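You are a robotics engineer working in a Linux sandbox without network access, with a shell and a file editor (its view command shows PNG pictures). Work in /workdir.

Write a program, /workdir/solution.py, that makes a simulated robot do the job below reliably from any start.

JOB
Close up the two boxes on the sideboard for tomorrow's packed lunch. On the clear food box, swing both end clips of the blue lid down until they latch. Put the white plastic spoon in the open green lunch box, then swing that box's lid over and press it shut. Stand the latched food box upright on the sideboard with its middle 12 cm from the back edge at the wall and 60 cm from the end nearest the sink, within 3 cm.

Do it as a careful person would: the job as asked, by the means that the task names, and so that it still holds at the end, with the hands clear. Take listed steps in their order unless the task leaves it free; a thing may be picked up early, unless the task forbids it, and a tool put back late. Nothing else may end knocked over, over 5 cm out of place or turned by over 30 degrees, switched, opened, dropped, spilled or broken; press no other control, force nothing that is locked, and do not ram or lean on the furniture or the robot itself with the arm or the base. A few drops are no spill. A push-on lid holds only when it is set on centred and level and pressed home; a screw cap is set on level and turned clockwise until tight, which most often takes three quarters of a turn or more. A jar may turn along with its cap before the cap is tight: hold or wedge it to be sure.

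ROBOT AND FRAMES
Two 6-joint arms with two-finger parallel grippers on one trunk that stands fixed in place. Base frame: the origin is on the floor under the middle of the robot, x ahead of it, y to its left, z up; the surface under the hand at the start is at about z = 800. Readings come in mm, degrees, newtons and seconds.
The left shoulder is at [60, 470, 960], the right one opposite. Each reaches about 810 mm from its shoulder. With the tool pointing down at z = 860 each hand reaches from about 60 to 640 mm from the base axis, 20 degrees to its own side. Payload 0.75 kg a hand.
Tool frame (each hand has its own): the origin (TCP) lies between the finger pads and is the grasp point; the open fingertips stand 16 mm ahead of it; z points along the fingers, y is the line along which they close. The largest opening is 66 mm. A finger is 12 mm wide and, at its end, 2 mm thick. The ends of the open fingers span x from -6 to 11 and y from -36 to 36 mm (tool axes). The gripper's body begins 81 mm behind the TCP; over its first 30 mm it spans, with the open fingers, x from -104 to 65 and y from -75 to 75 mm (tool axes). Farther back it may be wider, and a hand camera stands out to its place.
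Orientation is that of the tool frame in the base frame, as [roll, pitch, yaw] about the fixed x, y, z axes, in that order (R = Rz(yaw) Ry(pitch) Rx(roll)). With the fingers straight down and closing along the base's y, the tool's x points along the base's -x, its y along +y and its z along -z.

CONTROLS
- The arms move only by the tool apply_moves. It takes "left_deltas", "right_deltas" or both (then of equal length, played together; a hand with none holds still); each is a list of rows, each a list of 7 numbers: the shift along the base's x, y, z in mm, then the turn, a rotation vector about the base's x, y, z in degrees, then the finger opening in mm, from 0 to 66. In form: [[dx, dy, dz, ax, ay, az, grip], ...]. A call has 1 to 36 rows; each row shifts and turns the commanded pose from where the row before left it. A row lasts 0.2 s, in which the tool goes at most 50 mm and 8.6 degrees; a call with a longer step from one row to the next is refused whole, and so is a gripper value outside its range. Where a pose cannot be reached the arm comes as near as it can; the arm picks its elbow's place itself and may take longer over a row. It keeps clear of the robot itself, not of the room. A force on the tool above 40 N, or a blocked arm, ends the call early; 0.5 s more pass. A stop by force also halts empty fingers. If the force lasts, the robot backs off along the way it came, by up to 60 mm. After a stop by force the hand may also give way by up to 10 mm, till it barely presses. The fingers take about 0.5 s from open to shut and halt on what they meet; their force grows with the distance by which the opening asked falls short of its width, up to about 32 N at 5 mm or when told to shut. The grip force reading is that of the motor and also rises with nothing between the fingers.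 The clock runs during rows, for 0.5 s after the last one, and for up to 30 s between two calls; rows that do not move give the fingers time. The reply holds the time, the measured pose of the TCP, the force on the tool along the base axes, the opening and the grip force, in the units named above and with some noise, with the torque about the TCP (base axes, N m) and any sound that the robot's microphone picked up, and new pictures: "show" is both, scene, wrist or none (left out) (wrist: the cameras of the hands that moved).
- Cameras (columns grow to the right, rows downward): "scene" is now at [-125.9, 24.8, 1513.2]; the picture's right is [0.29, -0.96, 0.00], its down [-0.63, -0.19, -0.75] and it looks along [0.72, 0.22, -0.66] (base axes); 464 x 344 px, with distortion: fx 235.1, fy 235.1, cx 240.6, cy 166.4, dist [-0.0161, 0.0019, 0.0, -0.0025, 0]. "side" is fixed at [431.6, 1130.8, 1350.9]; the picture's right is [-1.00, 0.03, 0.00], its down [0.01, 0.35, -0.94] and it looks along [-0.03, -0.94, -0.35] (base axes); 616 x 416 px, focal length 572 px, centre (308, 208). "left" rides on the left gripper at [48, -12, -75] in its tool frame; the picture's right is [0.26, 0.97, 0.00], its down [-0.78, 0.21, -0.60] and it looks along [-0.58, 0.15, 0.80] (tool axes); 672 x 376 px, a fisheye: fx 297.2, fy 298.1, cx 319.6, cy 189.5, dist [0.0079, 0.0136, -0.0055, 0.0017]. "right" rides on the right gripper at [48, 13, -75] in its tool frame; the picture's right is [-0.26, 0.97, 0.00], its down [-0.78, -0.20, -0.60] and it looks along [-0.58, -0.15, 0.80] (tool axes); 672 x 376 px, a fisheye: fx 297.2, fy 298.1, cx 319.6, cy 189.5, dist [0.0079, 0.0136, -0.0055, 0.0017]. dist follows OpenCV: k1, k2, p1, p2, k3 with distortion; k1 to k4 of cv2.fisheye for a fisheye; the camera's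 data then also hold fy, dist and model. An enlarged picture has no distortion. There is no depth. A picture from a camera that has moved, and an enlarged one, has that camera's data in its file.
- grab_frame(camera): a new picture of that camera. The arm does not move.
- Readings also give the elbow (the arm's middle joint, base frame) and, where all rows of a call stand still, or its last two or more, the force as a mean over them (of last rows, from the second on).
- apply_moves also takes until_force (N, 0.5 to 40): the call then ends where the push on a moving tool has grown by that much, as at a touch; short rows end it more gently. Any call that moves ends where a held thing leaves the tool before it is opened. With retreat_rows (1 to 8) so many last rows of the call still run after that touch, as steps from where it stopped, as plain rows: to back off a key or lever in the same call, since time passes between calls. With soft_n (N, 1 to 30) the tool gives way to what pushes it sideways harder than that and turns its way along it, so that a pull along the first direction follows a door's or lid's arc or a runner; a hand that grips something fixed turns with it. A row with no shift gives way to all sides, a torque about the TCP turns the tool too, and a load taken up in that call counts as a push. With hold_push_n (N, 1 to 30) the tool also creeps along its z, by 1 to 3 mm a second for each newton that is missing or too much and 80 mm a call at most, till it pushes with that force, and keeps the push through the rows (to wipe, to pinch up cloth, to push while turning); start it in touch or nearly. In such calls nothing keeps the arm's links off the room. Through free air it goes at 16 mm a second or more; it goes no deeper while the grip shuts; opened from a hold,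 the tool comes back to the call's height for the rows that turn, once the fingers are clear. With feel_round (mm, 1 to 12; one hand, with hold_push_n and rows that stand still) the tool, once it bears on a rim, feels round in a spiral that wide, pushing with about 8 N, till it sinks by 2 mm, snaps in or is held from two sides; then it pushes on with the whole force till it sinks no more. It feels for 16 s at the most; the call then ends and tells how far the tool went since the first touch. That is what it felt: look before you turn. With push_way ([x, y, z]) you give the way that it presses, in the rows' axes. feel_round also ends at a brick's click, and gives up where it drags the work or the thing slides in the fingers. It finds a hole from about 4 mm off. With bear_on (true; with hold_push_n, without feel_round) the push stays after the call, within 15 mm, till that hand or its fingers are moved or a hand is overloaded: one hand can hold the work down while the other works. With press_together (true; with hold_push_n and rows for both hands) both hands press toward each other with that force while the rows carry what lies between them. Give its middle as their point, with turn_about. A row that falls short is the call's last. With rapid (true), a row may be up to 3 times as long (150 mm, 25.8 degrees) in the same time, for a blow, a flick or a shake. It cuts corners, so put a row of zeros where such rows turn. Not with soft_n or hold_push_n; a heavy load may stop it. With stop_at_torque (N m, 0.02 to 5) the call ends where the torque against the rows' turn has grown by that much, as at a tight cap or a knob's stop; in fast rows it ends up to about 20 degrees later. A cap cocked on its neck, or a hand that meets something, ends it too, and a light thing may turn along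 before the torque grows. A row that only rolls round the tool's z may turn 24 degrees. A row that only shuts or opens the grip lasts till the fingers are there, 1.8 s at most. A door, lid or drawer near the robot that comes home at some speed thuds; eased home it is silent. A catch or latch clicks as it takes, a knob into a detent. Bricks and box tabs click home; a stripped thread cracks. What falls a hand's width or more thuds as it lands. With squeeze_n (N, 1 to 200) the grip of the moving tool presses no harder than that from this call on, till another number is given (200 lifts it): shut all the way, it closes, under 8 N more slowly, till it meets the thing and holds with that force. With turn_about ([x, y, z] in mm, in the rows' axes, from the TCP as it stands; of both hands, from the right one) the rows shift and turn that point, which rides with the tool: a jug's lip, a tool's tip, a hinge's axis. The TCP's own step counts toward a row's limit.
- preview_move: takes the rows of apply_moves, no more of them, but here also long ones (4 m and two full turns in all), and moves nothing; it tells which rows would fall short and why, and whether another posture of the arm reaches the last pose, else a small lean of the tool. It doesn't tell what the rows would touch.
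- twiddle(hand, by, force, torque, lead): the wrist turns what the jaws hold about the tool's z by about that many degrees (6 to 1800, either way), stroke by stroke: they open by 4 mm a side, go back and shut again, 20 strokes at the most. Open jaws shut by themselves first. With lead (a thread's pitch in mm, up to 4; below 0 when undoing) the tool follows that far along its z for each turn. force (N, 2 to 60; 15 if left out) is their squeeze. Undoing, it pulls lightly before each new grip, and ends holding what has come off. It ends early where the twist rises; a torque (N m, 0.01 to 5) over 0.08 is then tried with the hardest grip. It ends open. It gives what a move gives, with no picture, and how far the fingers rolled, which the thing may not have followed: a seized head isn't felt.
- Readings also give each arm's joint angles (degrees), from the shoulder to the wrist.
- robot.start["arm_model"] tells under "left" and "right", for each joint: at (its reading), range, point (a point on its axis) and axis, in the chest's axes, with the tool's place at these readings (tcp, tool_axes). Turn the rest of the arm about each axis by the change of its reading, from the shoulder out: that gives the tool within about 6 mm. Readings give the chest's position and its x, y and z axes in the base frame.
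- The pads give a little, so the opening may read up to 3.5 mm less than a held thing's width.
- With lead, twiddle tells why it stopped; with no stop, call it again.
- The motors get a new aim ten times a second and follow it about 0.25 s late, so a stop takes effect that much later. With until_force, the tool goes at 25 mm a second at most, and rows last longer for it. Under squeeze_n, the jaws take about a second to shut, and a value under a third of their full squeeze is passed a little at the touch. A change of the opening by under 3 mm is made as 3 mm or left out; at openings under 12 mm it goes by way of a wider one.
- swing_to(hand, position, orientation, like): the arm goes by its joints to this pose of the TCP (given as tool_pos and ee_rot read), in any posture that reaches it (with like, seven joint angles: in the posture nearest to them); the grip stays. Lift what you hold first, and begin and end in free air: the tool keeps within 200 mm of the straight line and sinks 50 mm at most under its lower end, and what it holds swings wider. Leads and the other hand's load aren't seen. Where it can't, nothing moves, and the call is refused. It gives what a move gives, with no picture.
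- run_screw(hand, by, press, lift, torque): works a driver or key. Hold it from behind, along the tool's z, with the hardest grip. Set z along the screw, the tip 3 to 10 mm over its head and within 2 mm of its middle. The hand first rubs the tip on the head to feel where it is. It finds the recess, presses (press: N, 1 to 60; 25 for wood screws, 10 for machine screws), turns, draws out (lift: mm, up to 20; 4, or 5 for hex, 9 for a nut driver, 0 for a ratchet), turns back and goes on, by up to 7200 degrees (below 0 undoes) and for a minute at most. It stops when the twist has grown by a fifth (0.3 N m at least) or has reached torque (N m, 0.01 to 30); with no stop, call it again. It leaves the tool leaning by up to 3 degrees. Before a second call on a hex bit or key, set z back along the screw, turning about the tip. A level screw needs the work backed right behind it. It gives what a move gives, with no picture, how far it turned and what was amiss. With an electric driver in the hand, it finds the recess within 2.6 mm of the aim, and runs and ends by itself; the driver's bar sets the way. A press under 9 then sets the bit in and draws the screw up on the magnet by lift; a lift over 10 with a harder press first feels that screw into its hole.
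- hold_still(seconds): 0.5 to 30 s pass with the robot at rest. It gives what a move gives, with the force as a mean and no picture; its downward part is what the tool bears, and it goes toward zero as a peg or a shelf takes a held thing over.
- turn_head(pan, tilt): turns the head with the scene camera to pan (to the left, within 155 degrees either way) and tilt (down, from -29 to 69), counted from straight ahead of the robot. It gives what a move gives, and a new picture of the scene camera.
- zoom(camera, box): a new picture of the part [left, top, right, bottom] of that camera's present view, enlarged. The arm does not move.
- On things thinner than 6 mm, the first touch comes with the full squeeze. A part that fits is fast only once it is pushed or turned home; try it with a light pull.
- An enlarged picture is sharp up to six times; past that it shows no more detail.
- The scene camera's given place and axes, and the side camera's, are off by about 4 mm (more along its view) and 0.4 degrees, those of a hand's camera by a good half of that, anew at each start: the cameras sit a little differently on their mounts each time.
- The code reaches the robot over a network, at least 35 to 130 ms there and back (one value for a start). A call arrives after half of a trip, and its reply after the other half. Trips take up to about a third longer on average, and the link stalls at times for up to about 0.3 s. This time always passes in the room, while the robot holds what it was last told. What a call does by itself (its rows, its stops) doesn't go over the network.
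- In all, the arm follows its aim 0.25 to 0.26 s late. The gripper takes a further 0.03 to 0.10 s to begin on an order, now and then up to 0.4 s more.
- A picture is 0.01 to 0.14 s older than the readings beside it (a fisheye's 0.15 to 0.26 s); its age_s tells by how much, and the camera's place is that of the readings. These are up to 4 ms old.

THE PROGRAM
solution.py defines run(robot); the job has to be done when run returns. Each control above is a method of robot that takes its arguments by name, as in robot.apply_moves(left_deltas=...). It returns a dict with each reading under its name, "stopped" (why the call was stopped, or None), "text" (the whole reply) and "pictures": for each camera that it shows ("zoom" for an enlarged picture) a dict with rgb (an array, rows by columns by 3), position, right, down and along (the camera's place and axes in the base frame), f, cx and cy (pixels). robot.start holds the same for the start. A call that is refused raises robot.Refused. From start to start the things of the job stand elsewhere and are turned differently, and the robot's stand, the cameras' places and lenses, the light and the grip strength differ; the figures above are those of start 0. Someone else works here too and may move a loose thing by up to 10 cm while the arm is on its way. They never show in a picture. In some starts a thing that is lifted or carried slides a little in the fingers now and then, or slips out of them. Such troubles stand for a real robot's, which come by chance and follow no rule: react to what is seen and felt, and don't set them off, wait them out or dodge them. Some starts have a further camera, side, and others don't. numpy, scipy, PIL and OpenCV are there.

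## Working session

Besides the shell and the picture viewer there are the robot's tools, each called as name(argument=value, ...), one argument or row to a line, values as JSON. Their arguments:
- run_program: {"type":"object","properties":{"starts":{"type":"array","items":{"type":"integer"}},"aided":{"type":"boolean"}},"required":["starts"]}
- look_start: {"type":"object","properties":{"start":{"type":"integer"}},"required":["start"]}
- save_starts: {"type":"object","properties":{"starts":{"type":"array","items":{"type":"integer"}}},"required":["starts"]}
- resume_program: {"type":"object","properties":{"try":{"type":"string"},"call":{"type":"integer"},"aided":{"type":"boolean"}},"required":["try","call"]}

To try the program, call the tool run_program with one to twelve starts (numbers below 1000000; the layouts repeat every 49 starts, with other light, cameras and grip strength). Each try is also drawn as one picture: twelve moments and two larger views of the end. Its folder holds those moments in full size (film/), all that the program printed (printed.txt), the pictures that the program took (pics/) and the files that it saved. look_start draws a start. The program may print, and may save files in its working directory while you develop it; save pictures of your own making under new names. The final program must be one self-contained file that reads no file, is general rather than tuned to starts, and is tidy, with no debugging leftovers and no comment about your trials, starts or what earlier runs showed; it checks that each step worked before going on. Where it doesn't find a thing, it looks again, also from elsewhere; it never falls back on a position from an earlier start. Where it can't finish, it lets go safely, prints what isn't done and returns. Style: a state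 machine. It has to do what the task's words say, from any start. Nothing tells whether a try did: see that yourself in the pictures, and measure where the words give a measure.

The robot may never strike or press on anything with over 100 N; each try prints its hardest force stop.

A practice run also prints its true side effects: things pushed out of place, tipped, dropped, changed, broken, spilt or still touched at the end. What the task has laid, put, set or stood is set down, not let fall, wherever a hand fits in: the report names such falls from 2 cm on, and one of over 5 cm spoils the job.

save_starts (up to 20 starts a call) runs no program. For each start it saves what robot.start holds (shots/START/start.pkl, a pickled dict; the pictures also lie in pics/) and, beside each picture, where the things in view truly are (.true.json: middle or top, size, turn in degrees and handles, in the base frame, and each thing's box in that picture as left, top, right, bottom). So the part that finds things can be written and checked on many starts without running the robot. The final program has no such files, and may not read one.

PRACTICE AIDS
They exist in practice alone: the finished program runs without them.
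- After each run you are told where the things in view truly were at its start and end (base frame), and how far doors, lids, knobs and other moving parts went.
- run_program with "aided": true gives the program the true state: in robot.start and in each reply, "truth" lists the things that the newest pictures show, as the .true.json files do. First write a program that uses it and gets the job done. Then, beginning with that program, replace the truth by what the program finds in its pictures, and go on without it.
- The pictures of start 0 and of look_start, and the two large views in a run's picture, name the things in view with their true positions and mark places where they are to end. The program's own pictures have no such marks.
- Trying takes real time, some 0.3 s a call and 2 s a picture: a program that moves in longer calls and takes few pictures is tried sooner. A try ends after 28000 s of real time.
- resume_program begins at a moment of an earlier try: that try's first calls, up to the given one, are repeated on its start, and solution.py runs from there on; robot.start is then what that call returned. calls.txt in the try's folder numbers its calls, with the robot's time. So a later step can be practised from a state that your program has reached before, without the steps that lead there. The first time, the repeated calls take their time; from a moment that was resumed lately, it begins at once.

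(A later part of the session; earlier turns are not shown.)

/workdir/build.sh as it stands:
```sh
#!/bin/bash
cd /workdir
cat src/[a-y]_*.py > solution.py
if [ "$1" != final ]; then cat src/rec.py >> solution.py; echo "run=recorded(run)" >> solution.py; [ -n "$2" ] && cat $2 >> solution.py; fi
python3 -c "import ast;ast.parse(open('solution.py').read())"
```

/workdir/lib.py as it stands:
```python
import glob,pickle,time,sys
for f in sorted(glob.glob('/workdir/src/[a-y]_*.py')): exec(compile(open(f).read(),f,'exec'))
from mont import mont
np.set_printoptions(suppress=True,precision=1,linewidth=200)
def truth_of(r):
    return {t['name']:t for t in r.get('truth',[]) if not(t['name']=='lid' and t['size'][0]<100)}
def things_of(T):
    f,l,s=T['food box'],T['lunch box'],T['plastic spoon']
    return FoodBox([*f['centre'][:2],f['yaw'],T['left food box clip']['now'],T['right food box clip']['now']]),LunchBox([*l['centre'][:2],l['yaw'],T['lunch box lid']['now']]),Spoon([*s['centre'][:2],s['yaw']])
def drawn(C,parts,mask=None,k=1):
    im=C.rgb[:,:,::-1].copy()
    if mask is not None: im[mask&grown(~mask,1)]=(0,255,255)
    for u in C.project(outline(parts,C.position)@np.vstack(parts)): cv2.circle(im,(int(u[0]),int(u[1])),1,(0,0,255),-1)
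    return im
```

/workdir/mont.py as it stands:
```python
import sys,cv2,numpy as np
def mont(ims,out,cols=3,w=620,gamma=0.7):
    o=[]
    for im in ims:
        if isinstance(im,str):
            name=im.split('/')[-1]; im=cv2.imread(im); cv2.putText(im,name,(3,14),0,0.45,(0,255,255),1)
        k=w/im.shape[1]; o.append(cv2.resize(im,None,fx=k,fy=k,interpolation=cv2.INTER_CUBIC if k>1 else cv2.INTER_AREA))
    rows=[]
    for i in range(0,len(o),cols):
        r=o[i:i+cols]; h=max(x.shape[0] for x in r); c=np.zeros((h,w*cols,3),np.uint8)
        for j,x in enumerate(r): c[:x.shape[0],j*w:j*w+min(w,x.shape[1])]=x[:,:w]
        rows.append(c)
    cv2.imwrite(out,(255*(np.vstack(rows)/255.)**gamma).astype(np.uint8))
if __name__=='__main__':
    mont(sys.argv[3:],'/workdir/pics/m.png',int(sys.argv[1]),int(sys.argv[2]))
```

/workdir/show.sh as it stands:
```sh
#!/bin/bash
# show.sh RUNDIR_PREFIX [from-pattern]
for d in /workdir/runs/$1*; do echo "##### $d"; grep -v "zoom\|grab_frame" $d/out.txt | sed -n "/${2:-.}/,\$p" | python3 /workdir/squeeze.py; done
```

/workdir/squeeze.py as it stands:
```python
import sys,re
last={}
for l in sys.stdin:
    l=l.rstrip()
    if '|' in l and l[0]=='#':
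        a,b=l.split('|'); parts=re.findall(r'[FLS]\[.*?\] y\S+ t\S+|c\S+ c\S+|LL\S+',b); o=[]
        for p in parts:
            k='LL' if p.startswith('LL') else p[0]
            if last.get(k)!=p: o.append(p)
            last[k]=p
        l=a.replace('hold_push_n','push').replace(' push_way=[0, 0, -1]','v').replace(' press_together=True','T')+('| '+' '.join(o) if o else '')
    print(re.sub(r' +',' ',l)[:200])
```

View /workdir/runs/031_start46/film.png

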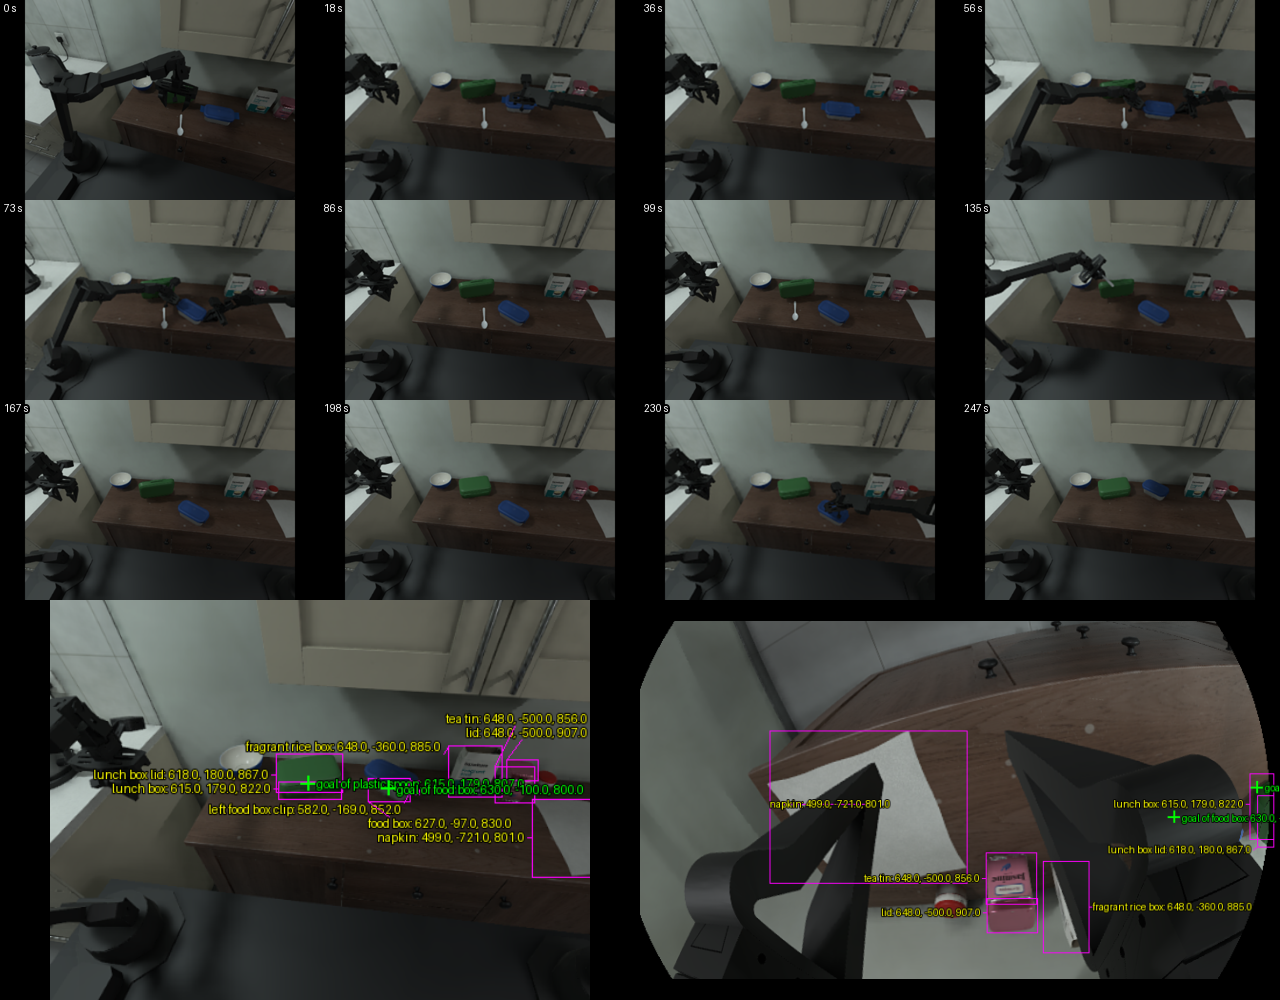

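```bash
cd /workdir && cp solution.py old/final_031.py; ls runs/031_start77 runs/031_start77/pics | head -70 | tr '\n' ' '; head -50 runs/031_start77/calls.txt | cut -c1-140; cat av.py
```

```text
runs/031_start77: calls.txt film film.png pics printed.txt solution.py  runs/031_start77/pics: 000_left.json 000_left.png 000_right.json 000_right.png 000_scene.json 000_scene.png 000_side.json 000_side.png 002_scene.json 002_scene.png 003_scene.json 003_scene.png 004_zoom.json 004_zoom.png 005_zoom.json 005_zoom.png 006_zoom.json 006_zoom.png 007_zoom.json 007_zoom.png 010_left.json 010_left.png 011_right.json 011_right.png 014_scene.json 014_scene.png 015_zoom.json 015_zoom.png 016_zoom.json 016_zoom.png 019_left.json 019_left.png 020_right.json 020_right.png 023_scene.json 023_scene.png 024_zoom.json 024_zoom.png 025_zoom.json 025_zoom.png 028_left.json 028_left.png 029_right.json 029_right.png 031_left.json 031_left.png 032_right.json 032_right.png 049_scene.json 049_scene.png 050_zoom.json 050_zoom.png 051_zoom.json 051_zoom.png 052_zoom.json 052_zoom.png 055_left.json 055_left.png 057_left.json 057_left.png 068_left.json 1 4.0 s apply_moves
2 5.2 s turn_head
3 5.3 s grab_frame
4 5.7 s zoom
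5 6.1 s zoom
6 6.4 s zoom
7 6.7 s zoom
8 16.3 s apply_moves
9 16.4 s grab_frame
10 16.6 s grab_frame
11 23.3 s apply_moves
12 23.4 s grab_frame
13 23.8 s zoom
14 24.1 s zoom
15 32.1 s apply_moves
16 32.3 s grab_frame
17 32.5 s grab_frame
18 39.2 s apply_moves
19 39.4 s grab_frame
20 39.7 s zoom
21 40.1 s zoom
22 47.8 s apply_moves
23 47.9 s grab_frame
24 48.1 s grab_frame
25 49.8 s apply_moves
26 49.9 s grab_frame
27 50.1 s grab_frame
28 52.1 s apply_moves
29 54.0 s apply_moves
30 55.5 s apply_moves
31 57.0 s apply_moves
32 58.4 s apply_moves
33 59.8 s apply_moves
34 61.2 s apply_moves
35 62.6 s apply_moves
36 64.1 s apply_moves
37 66.1 s apply_moves
38 68.3 s apply_moves
39 75.1 s apply_moves
40 75.2 s grab_frame
41 75.7 s zoom
42 76.0 s zoom
43 76.4 s zoom
44 82.5 s apply_moves
45 82.6 s grab_frame
46 85.0 s apply_moves
47 85.1 s grab_frame
48 86.8 s apply_moves
49 88.4 s apply_moves
50 89.8 s apply_moves
"""av.py RUN:CALL ... -> overlays in pics/m.png"""
import sys,os,pickle,cv2
args=sys.argv[1:]; sys.argv=sys.argv[:1]
import aligns
from lib import *
from mont import mont
ims=[]
for a in args:
    run,ns=a.split(':'); run='runs/'+run
    A=pickle.load(open(run+'/aligns.pkl','rb')) if os.path.exists(run+'/aligns.pkl') else aligns.collect(run)
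    for a in A:
        if str(a['n']) in ns.split(','):
            th=globals()[a['thing'][0]](a['thing'][1]); C=Camera(a['pic']); im=drawn(C.corrected(a['p'],a['error']),th.parts(),th.mask(C.rgb))
            cv2.putText(im,run[-8:]+' '+str(a['n']),(5,20),0,0.7,(255,255,255),2); ims.append(im)
mont(ims,'pics/m.png',2,672)
```

```bash
cd /workdir && cat old/src_dev_ctx6/[a-y]_*.py src/rec.py > solution.py && echo "run=recorded(run)" >> solution.py
```

```text
(no output)
```

run_program(
  starts=[77,45,46],
  aided=true,
)

```text
start 77: the program ran to its end; ended at 262 s after 132 calls; force stops 0; side effects: none; picture: runs/032_start77/film.png
truly, at the start (base frame, mm): left food box clip middle [450.0, -267.0, 863.0], turned to 100.0 degrees (shut 0.0, open 100.0); right food box clip middle [450.0, -73.0, 863.0], turned to 100.0 degrees (shut 0.0, open 100.0); plastic spoon middle [326.0, 66.0, 806.0], turned -71.0 degrees; lunch box middle [480.0, 155.0, 821.0], turned -99.0 degrees; lunch box lid middle [590.0, 138.0, 910.0], turned to 105.0 degrees (shut 0.0, open 105.0); food box middle [450.0, -170.0, 830.0], turned 90.0 degrees; sideboard top top [488.0, -250.0, 800.0], turned -90.0 degrees; lid middle [450.0, -170.0, 859.0], turned 90.0 degrees; left wall cupboard door middle [377.0, -51.0, 1548.0], turned to 0.0 degrees (shut 0.0, open 108.0)
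truly, at the end (base frame, mm): left food box clip middle [558.0, -242.0, 852.0], turned to 0.0 degrees (shut 0.0, open 100.0); right food box clip middle [588.0, -74.0, 852.0], turned to 0.0 degrees (shut 0.0, open 100.0); plastic spoon middle [474.0, 145.0, 810.0], turned -79.0 degrees; lunch box middle [475.0, 149.0, 822.0], turned -100.0 degrees; lunch box lid middle [473.0, 150.0, 867.0], turned to -0.0 degrees (shut 0.0, open 105.0); food box middle [573.0, -158.0, 830.0], turned 80.0 degrees; sideboard top top [488.0, -250.0, 800.0], turned -90.0 degrees; lid middle [598.0, -550.0, 907.0], turned -95.0 degrees; fragrant rice box middle [598.0, -410.0, 885.0], turned -90.0 degrees; tea tin middle [598.0, -550.0, 856.0], turned -95.0 degrees; kettle switch middle [301.0, 853.0, 948.0], turned to 0.0 degrees (shut 0.0, open 14.0); cereal bowl middle [600.0, 370.0, 834.0], turned 90.0 degrees; napkin middle [449.0, -771.0, 801.0], its own corners [[297.0, -631.0, 801.0], [309.0, -912.0, 802.0], [592.0, -906.0, 801.0], [581.0, -624.0, 801.0]], 100% lying open; kettle middle [398.0, 877.0, 1024.0], turned -90.0 degrees
truly, parts that move: left food box clip turns from 0 (shut) to 100 (open) degrees: 100 at the start, -0 to 100 on the way, 0 at the end; right food box clip turns from 0 (shut) to 100 (open) degrees: 100 at the start, -0 to 100 on the way, 0 at the end; lunch box lid turns from 0 (shut) to 105 (open) degrees: 105 at the start, -0 to 105 on the way, -0 at the end; left wall cupboard door turns from 0 (shut) to 108 (open) degrees: 0 at the start, 0 to 0 on the way, 0 at the end; kettle switch turns from 0 (shut) to 14 (open) degrees: 0 at the start, 0 to 0 on the way, 0 at the end; top sideboard drawer slides from 0 (shut) to 308 (open) mm: 0 at the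 start, 0 to 0 on the way, 0 at the end; dial turns from 0 (shut) to 355 (open) degrees: 0 at the start, 0 to 0 on the way, 0 at the end; left sideboard door turns from 0 (shut) to 108 (open) degrees: 0 at the start, 0 to 0 on the way, 0 at the end

start 45: the program ran to its end; ended at 222 s after 108 calls; force stops 0; side effects: none; picture: runs/032_start45/film.png
truly, at the start (base frame, mm): left food box clip middle [500.0, -217.0, 863.0], turned to 100.0 degrees (shut 0.0, open 100.0); right food box clip middle [500.0, -22.0, 863.0], turned to 100.0 degrees (shut 0.0, open 100.0); plastic spoon middle [376.0, 279.0, 806.0], turned 50.0 degrees; lunch box middle [596.0, 166.0, 821.0], turned 167.0 degrees; lunch box lid middle [570.0, 57.0, 910.0], turned to 105.0 degrees (shut 0.0, open 105.0); food box middle [500.0, -120.0, 830.0], turned 90.0 degrees; sideboard top top [538.0, -200.0, 800.0], turned -90.0 degrees; lid middle [500.0, -120.0, 859.0], turned 90.0 degrees
truly, at the end (base frame, mm): left food box clip middle [607.0, -188.0, 852.0], turned to 0.0 degrees (shut 0.0, open 100.0); right food box clip middle [641.0, -22.0, 852.0], turned to 0.0 degrees (shut 0.0, open 100.0); plastic spoon middle [599.0, 165.0, 810.0], turned -3.0 degrees; lunch box middle [598.0, 164.0, 822.0], turned 167.0 degrees; lunch box lid middle [599.0, 167.0, 867.0], turned to -0.0 degrees (shut 0.0, open 105.0); food box middle [624.0, -105.0, 830.0], turned 79.0 degrees; sideboard top top [538.0, -200.0, 800.0], turned -90.0 degrees; lid middle [648.0, -500.0, 907.0], turned -95.0 degrees; napkin middle [500.0, -721.0, 801.0], its own corners [[347.0, -581.0, 801.0], [359.0, -862.0, 802.0], [643.0, -855.0, 801.0], [631.0, -574.0, 801.0]],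 100% lying open; tea tin middle [648.0, -500.0, 856.0], turned -95.0 degrees; fragrant rice box middle [648.0, -360.0, 885.0], turned -90.0 degrees; kettle switch middle [351.0, 903.0, 948.0], turned to 0.0 degrees (shut 0.0, open 14.0)
truly, parts that move: left food box clip turns from 0 (shut) to 100 (open) degrees: 100 at the start, -0 to 100 on the way, 0 at the end; right food box clip turns from 0 (shut) to 100 (open) degrees: 100 at the start, -0 to 100 on the way, 0 at the end; lunch box lid turns from 0 (shut) to 105 (open) degrees: 105 at the start, -0 to 105 on the way, -0 at the end; kettle switch turns from 0 (shut) to 14 (open) degrees: 0 at the start, 0 to 0 on the way, 0 at the end; top sideboard drawer slides from 0 (shut) to 308 (open) mm: 0 at the start, 0 to 0 on the way, 0 at the end; dial turns from 0 (shut) to 355 (open) degrees: 0 at the start, 0 to 0 on the way, 0 at the end; left sideboard door turns from 0 (shut) to 108 (open) degrees: 0 at the start, 0 to 0 on the way, 0 at the end

start 46: the program ran to its end; ended at 228 s after 110 calls; force stops 0; side effects: none; picture: runs/032_start46/film.png
truly, at the start (base frame, mm): left food box clip middle [500.0, -217.0, 863.0], turned to 100.0 degrees (shut 0.0, open 100.0); right food box clip middle [500.0, -23.0, 863.0], turned to 100.0 degrees (shut 0.0, open 100.0); plastic spoon middle [399.0, 82.0, 806.0], turned -171.0 degrees; lunch box middle [622.0, 168.0, 821.0], turned 110.0 degrees; lunch box lid middle [517.0, 130.0, 910.0], turned to 105.0 degrees (shut 0.0, open 105.0); food box middle [500.0, -120.0, 830.0], turned 90.0 degrees; sideboard top top [538.0, -200.0, 800.0], turned -90.0 degrees; napkin middle [499.0, -721.0, 801.0], its own corners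 [[347.0, -581.0, 801.0], [359.0, -862.0, 802.0], [642.0, -856.0, 801.0], [631.0, -574.0, 801.0]], 100% lying open; lid middle [500.0, -120.0, 859.0], turned 90.0 degrees; lid middle [648.0, -500.0, 907.0], turned -95.0 degrees
truly, at the end (base frame, mm): left food box clip middle [604.0, -174.0, 852.0], turned to 0.0 degrees (shut 0.0, open 100.0); right food box clip middle [648.0, -10.0, 852.0], turned to 0.0 degrees (shut 0.0, open 100.0); plastic spoon middle [624.0, 182.0, 810.0], turned -89.0 degrees; lunch box middle [616.0, 170.0, 822.0], turned 112.0 degrees; lunch box lid middle [618.0, 171.0, 867.0], turned to -0.0 degrees (shut 0.0, open 105.0); food box middle [626.0, -92.0, 830.0], turned 75.0 degrees; sideboard top top [538.0, -200.0, 800.0], turned -90.0 degrees; lid middle [648.0, -500.0, 907.0], turned -95.0 degrees; napkin middle [499.0, -721.0, 801.0], its own corners [[347.0, -581.0, 801.0], [359.0, -862.0, 802.0], [642.0, -856.0, 801.0], [631.0, -574.0, 801.0]], 100% lying open; tea tin middle [648.0, -500.0, 856.0], turned -95.0 degrees; fragrant rice box middle [648.0, -360.0, 885.0], turned -90.0 degrees
truly, parts that move: left food box clip turns from 0 (shut) to 100 (open) degrees: 100 at the start, -0 to 100 on the way, 0 at the end; right food box clip turns from 0 (shut) to 100 (open) degrees: 100 at the start, -0 to 100 on the way, 0 at the end; lunch box lid turns from 0 (shut) to 105 (open) degrees: 105 at the start, -0 to 105 on the way, -0 at the end; kettle switch turns from 0 (shut) to 14 (open) degrees: 0 at the start, 0 to 0 on the way, 0 at the end; top sideboard drawer slides from 0 (shut) to 308 (open) mm: 0 at the start, 0 to 0 on the way, 0 at the end
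```

```bash
cd /workdir && python3 brief.py 032 | grep -v "^   " | sed 's/\[make room [a-z]* box \[0. 0. 0.\]\] //g'; grep -B3 "Looking" runs/032_start77/out.txt runs/032_start45/out.txt runs/032_start46/out.txt -h | grep -v zoom | cut -c1-200; ./show.sh 032_start46 "make room food box .0" 2>/dev/null | sed '/== take/,$d' | cut -c1-210
```

```text
032_start45 S LATCH [make room food box [-60. -80. 0.]] LATCH <#32 click> <#35 click> LATCH TAKE LAY SWING SWING PRESS <#89p12 click> PRESS return_lunch_box [off home [-2.2 2.9 0. ] 0] STAND [off [184.2 64.7 0. ]] STAND [off [ 3.9 -1.8 0. ]] [The job is done.]
032_start46 S LATCH [make room food box [-60. 0. 0.]] LATCH <#36 click> <#37 click> LATCH TAKE [Looking again: the spoon is not where it was.] TAKE LAY SWING SWING PRESS <#91p12 click> PRESS return_lunch_box [off home [ 5.6 -2.3 0. ] -1] STAND [off [192.3 -5.7 0. ]] STAND [off [ 2.8 -7.5 0. ]] [The job is done.]
032_start77 S LATCH <#19 click> <#22 click> LATCH TAKE [Looking again: the spoon is not where it was.] TAKE LAY SWING [make room lunch box [-40. -40. 0.]] SWING [Looking again: the lunch box is not where it was.] SWING SWING PRESS <#98p12 click> PRESS return_lunch_box [off home [43.8 35.6 0. ] 0] return_lunch_box [off home [4.4 5.8 0. ] 1] STAND [off [116.3 -14.5 0. ]] STAND [off [ 2.4 -2.4 0. ]] [The job is done.]
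#32 t55 l8 [324,61,866] F[11,-18,-3] g28 | F[456,-146,830] y80 t0 L[480,155,822] y-99 t0 S[359,145,806] y-71 t0 c0.0 c0.0 LL105.0
#33 grab_frame {'camera': 'left'}
align left spoon [-10.6   4.5   1.7  -0.7   0.8   1. ] 0.00 0.64 [-57.  44.  69.   1.  68.  15.]
Looking again: the spoon is not where it was.
--
#77 t148 r9 [580,-30,981] F[-19,-11,2] g0 | F[456,-146,830] y80 t0 L[436,117,822] y-99 t0 S[435,114,810] y-78 t0 c0.0 c0.0 LL105.0
#78 grab_frame {'camera': 'right'}
align right lunch box [-15.   -0.8  -8.   -4.3  -2.8   5.4] 0.69 0.28 [  26.   61.   46.   88.   55. -100.]
Looking again: the lunch box is not where it was.
--
#45 t86 l22 [335,70,848] F[-6,15,2] g28 | F[439,-94,830] y77 t0 L[622,168,821] y110 t0 S[444,23,806] y-173 t0 c0.0 c0.0 LL105.0
#46 grab_frame {'camera': 'left'}
align left spoon [ 5.2 -9.9 -1.3 -1.1  0.3 -2.8] 0.02 0.94 [ -68.   42.   83.   41.   54. -100.]
Looking again: the spoon is not where it was.
##### /workdir/runs/032_start46
make room food box [0. 0. 0.]
#21 t46 l28 [440,-9,946] F[-14,14,0] g0 r28 [442,-242,910] F[-12,-3,4] g0 | F[444,-119,830] y91 t0 L[622,168,821] y110 t0 S[399,82,806] y-171 t0 c100.0 c100.0 LL105.0
align left food box [ 2. -3.5 -1.9 -0.3 -1.5 -4. ] 0.99 0.65 [-45. 45. 58. -29. 48. 110.]
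align right food box [-15.3 -3.8 -12.3 -3.9 2.1 3.1] 0.98 0.42 [ 9. 33. 99. 70. 64. -124.]
#24 t48 l5 [440,-4,914] F[15,-14,-1] g0 r5 [460,-237,923] F[0,-1,-8] g0 
align left food box [ 2.4 -3.4 -1.6 -0.3 -1.6 -4.2] 0.98 0.52 [-45. 45. 65. -32. 40. 110.]
align right food box [-12.3 -4.1 -11.8 -4. 1.8 2.4] 0.98 0.41 [ 12. 30. 95. 60. 57. -112.]
#27 t50 l6 [441,-7,889] F[3,-2,6] g0 r6 [456,-233,897] F[2,-1,6] g0 
#28 t52 l5 [440,-8,884] F[-11,12,3] g0 r5 [456,-233,892] F[-15,-2,2] g0 | c92.6 c100.0
#29 t53 l6 [440,-9,853] F[3,-1,5] g0 r6 [458,-234,862] F[3,0,5] g0 | F[445,-120,830] y91 t0 c20.3 c35.8
#30 t55 l5 [444,-16,852] F[-14,17,1] g0 r5 [459,-226,861] F[-11,-7,4] g0 | F[446,-115,832] y90 t1 c10.2 c10.0
#31 t56 r4 [457,-224,860] F[2,-7,0] g0 | F[446,-113,831] y89 t1 c9.5 c9.3
#32 t58 r4 [454,-220,860] F[-5,-10,2] g0 | F[448,-110,831] y88 t0 c8.8 c8.6
#33 t59 r4 [451,-216,860] F[-2,-14,2] g0 | F[448,-107,831] y87 t0 c8.2 c7.9
#34 t61 r4 [447,-211,859] F[-2,-16,2] g0 | F[449,-103,830] y85 t0 c7.5 c7.1
#35 t62 r4 [442,-205,859] F[3,-15,2] g0 | F[447,-101,832] y82 t2 c7.4 c6.9
#36 t64 r4 [437,-199,858] F[-1,-17,2] g0 | F[446,-96,832] y80 t2 c7.0 c-0.0
 ! heard: click
#37 t65 r4 [432,-192,858] F[1,-16,2] g0 | F[444,-93,832] y77 t2 c-0.0 c-0.0
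 ! heard: click
#38 t67 l7 [462,24,841] F[15,-13,-6] g0 r7 [431,-214,854] F[14,4,-9] g0 | F[439,-94,830] y77 t0 c0.0 c0.0
#39 t69 l8 [442,-1,918] F[-1,1,-10] g0 r8 [461,-244,926] F[0,2,-9] g0 
== latch_clips
#40 t78 l32 [268,484,1055] F[10,2,6] g0 r32 [280,-475,1062] F[12,1,6] g0 
seen scene food box [438. -98.6 76.6 9. 14.2] 0.98 1.00
seen scene lunch box [621.9 164.5 110.1 104.6] 0.99 1.00
```

```bash
cd /workdir && for d in runs/0*; do [ -f $d/solution.py ] && echo "${d:5:3} $(grep -c 'def squeeze' $d/solution.py) $(grep -o '0\.[0-9]* \* best' $d/solution.py)"; done | uniq | tr '\n' ';'; python3 - <<'E'
from lib import *
import json
ims=[cv2.imread('runs/031_start77/pics/%s.png'%n) for n in ('004_zoom','015_zoom','024_zoom','010_left','011_right','019_left','020_right','028_left','029_right')]
mont(ims,'pics/m.png',3,448)
E
```

```text
004 0 ;005 0 ;006 0 ;007 0 ;008 0 ;009 0 ;010 0 ;011 0 ;012 0 ;013 0 ;014 0 ;015 0 ;016 0 ;017 0 ;018 0 ;019 1 ;020 1 ;021 0 ;022 0 ;023 0 ;024 1 0.75 * best;025 1 0.75 * best;026 1 0.75 * best;027 1 0.75 * best;028 1 0.75 * best;029 1 0.75 * best;030 1 0.75 * best;031 1 0.75 * best;032 1 0.75 * best;
```

View /workdir/pics/m.png

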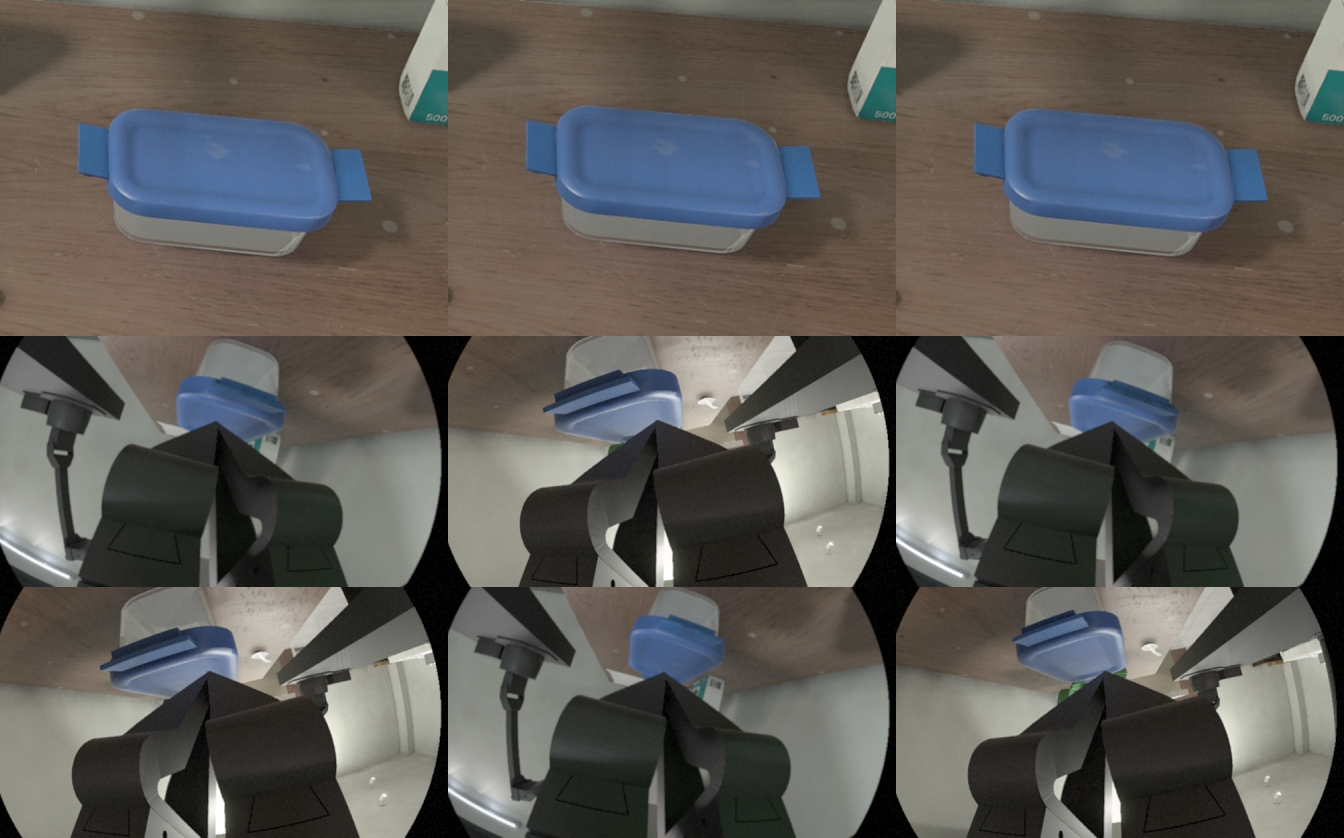

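```bash
cd /workdir && ./build.sh final && md5sum solution.py old/final_031.py && wc -l solution.py src/*.py && ls runs | tail -8
```

```text
b85b0a7414648ae42cfa4e75b09e59ed  solution.py
b85b0a7414648ae42cfa4e75b09e59ed  old/final_031.py
  1549 solution.py
   115 src/a_kin.py
   188 src/b_shapes.py
    60 src/c_cam.py
   178 src/d_see.py
    88 src/d_zroom.py
   181 src/e_arm.py
   330 src/f_plan.py
   409 src/g_job.py
    48 src/rec.py
  3146 total
031_start44
031_start45
031_start46
031_start47
031_start77
032_start45
032_start46
032_start77
```

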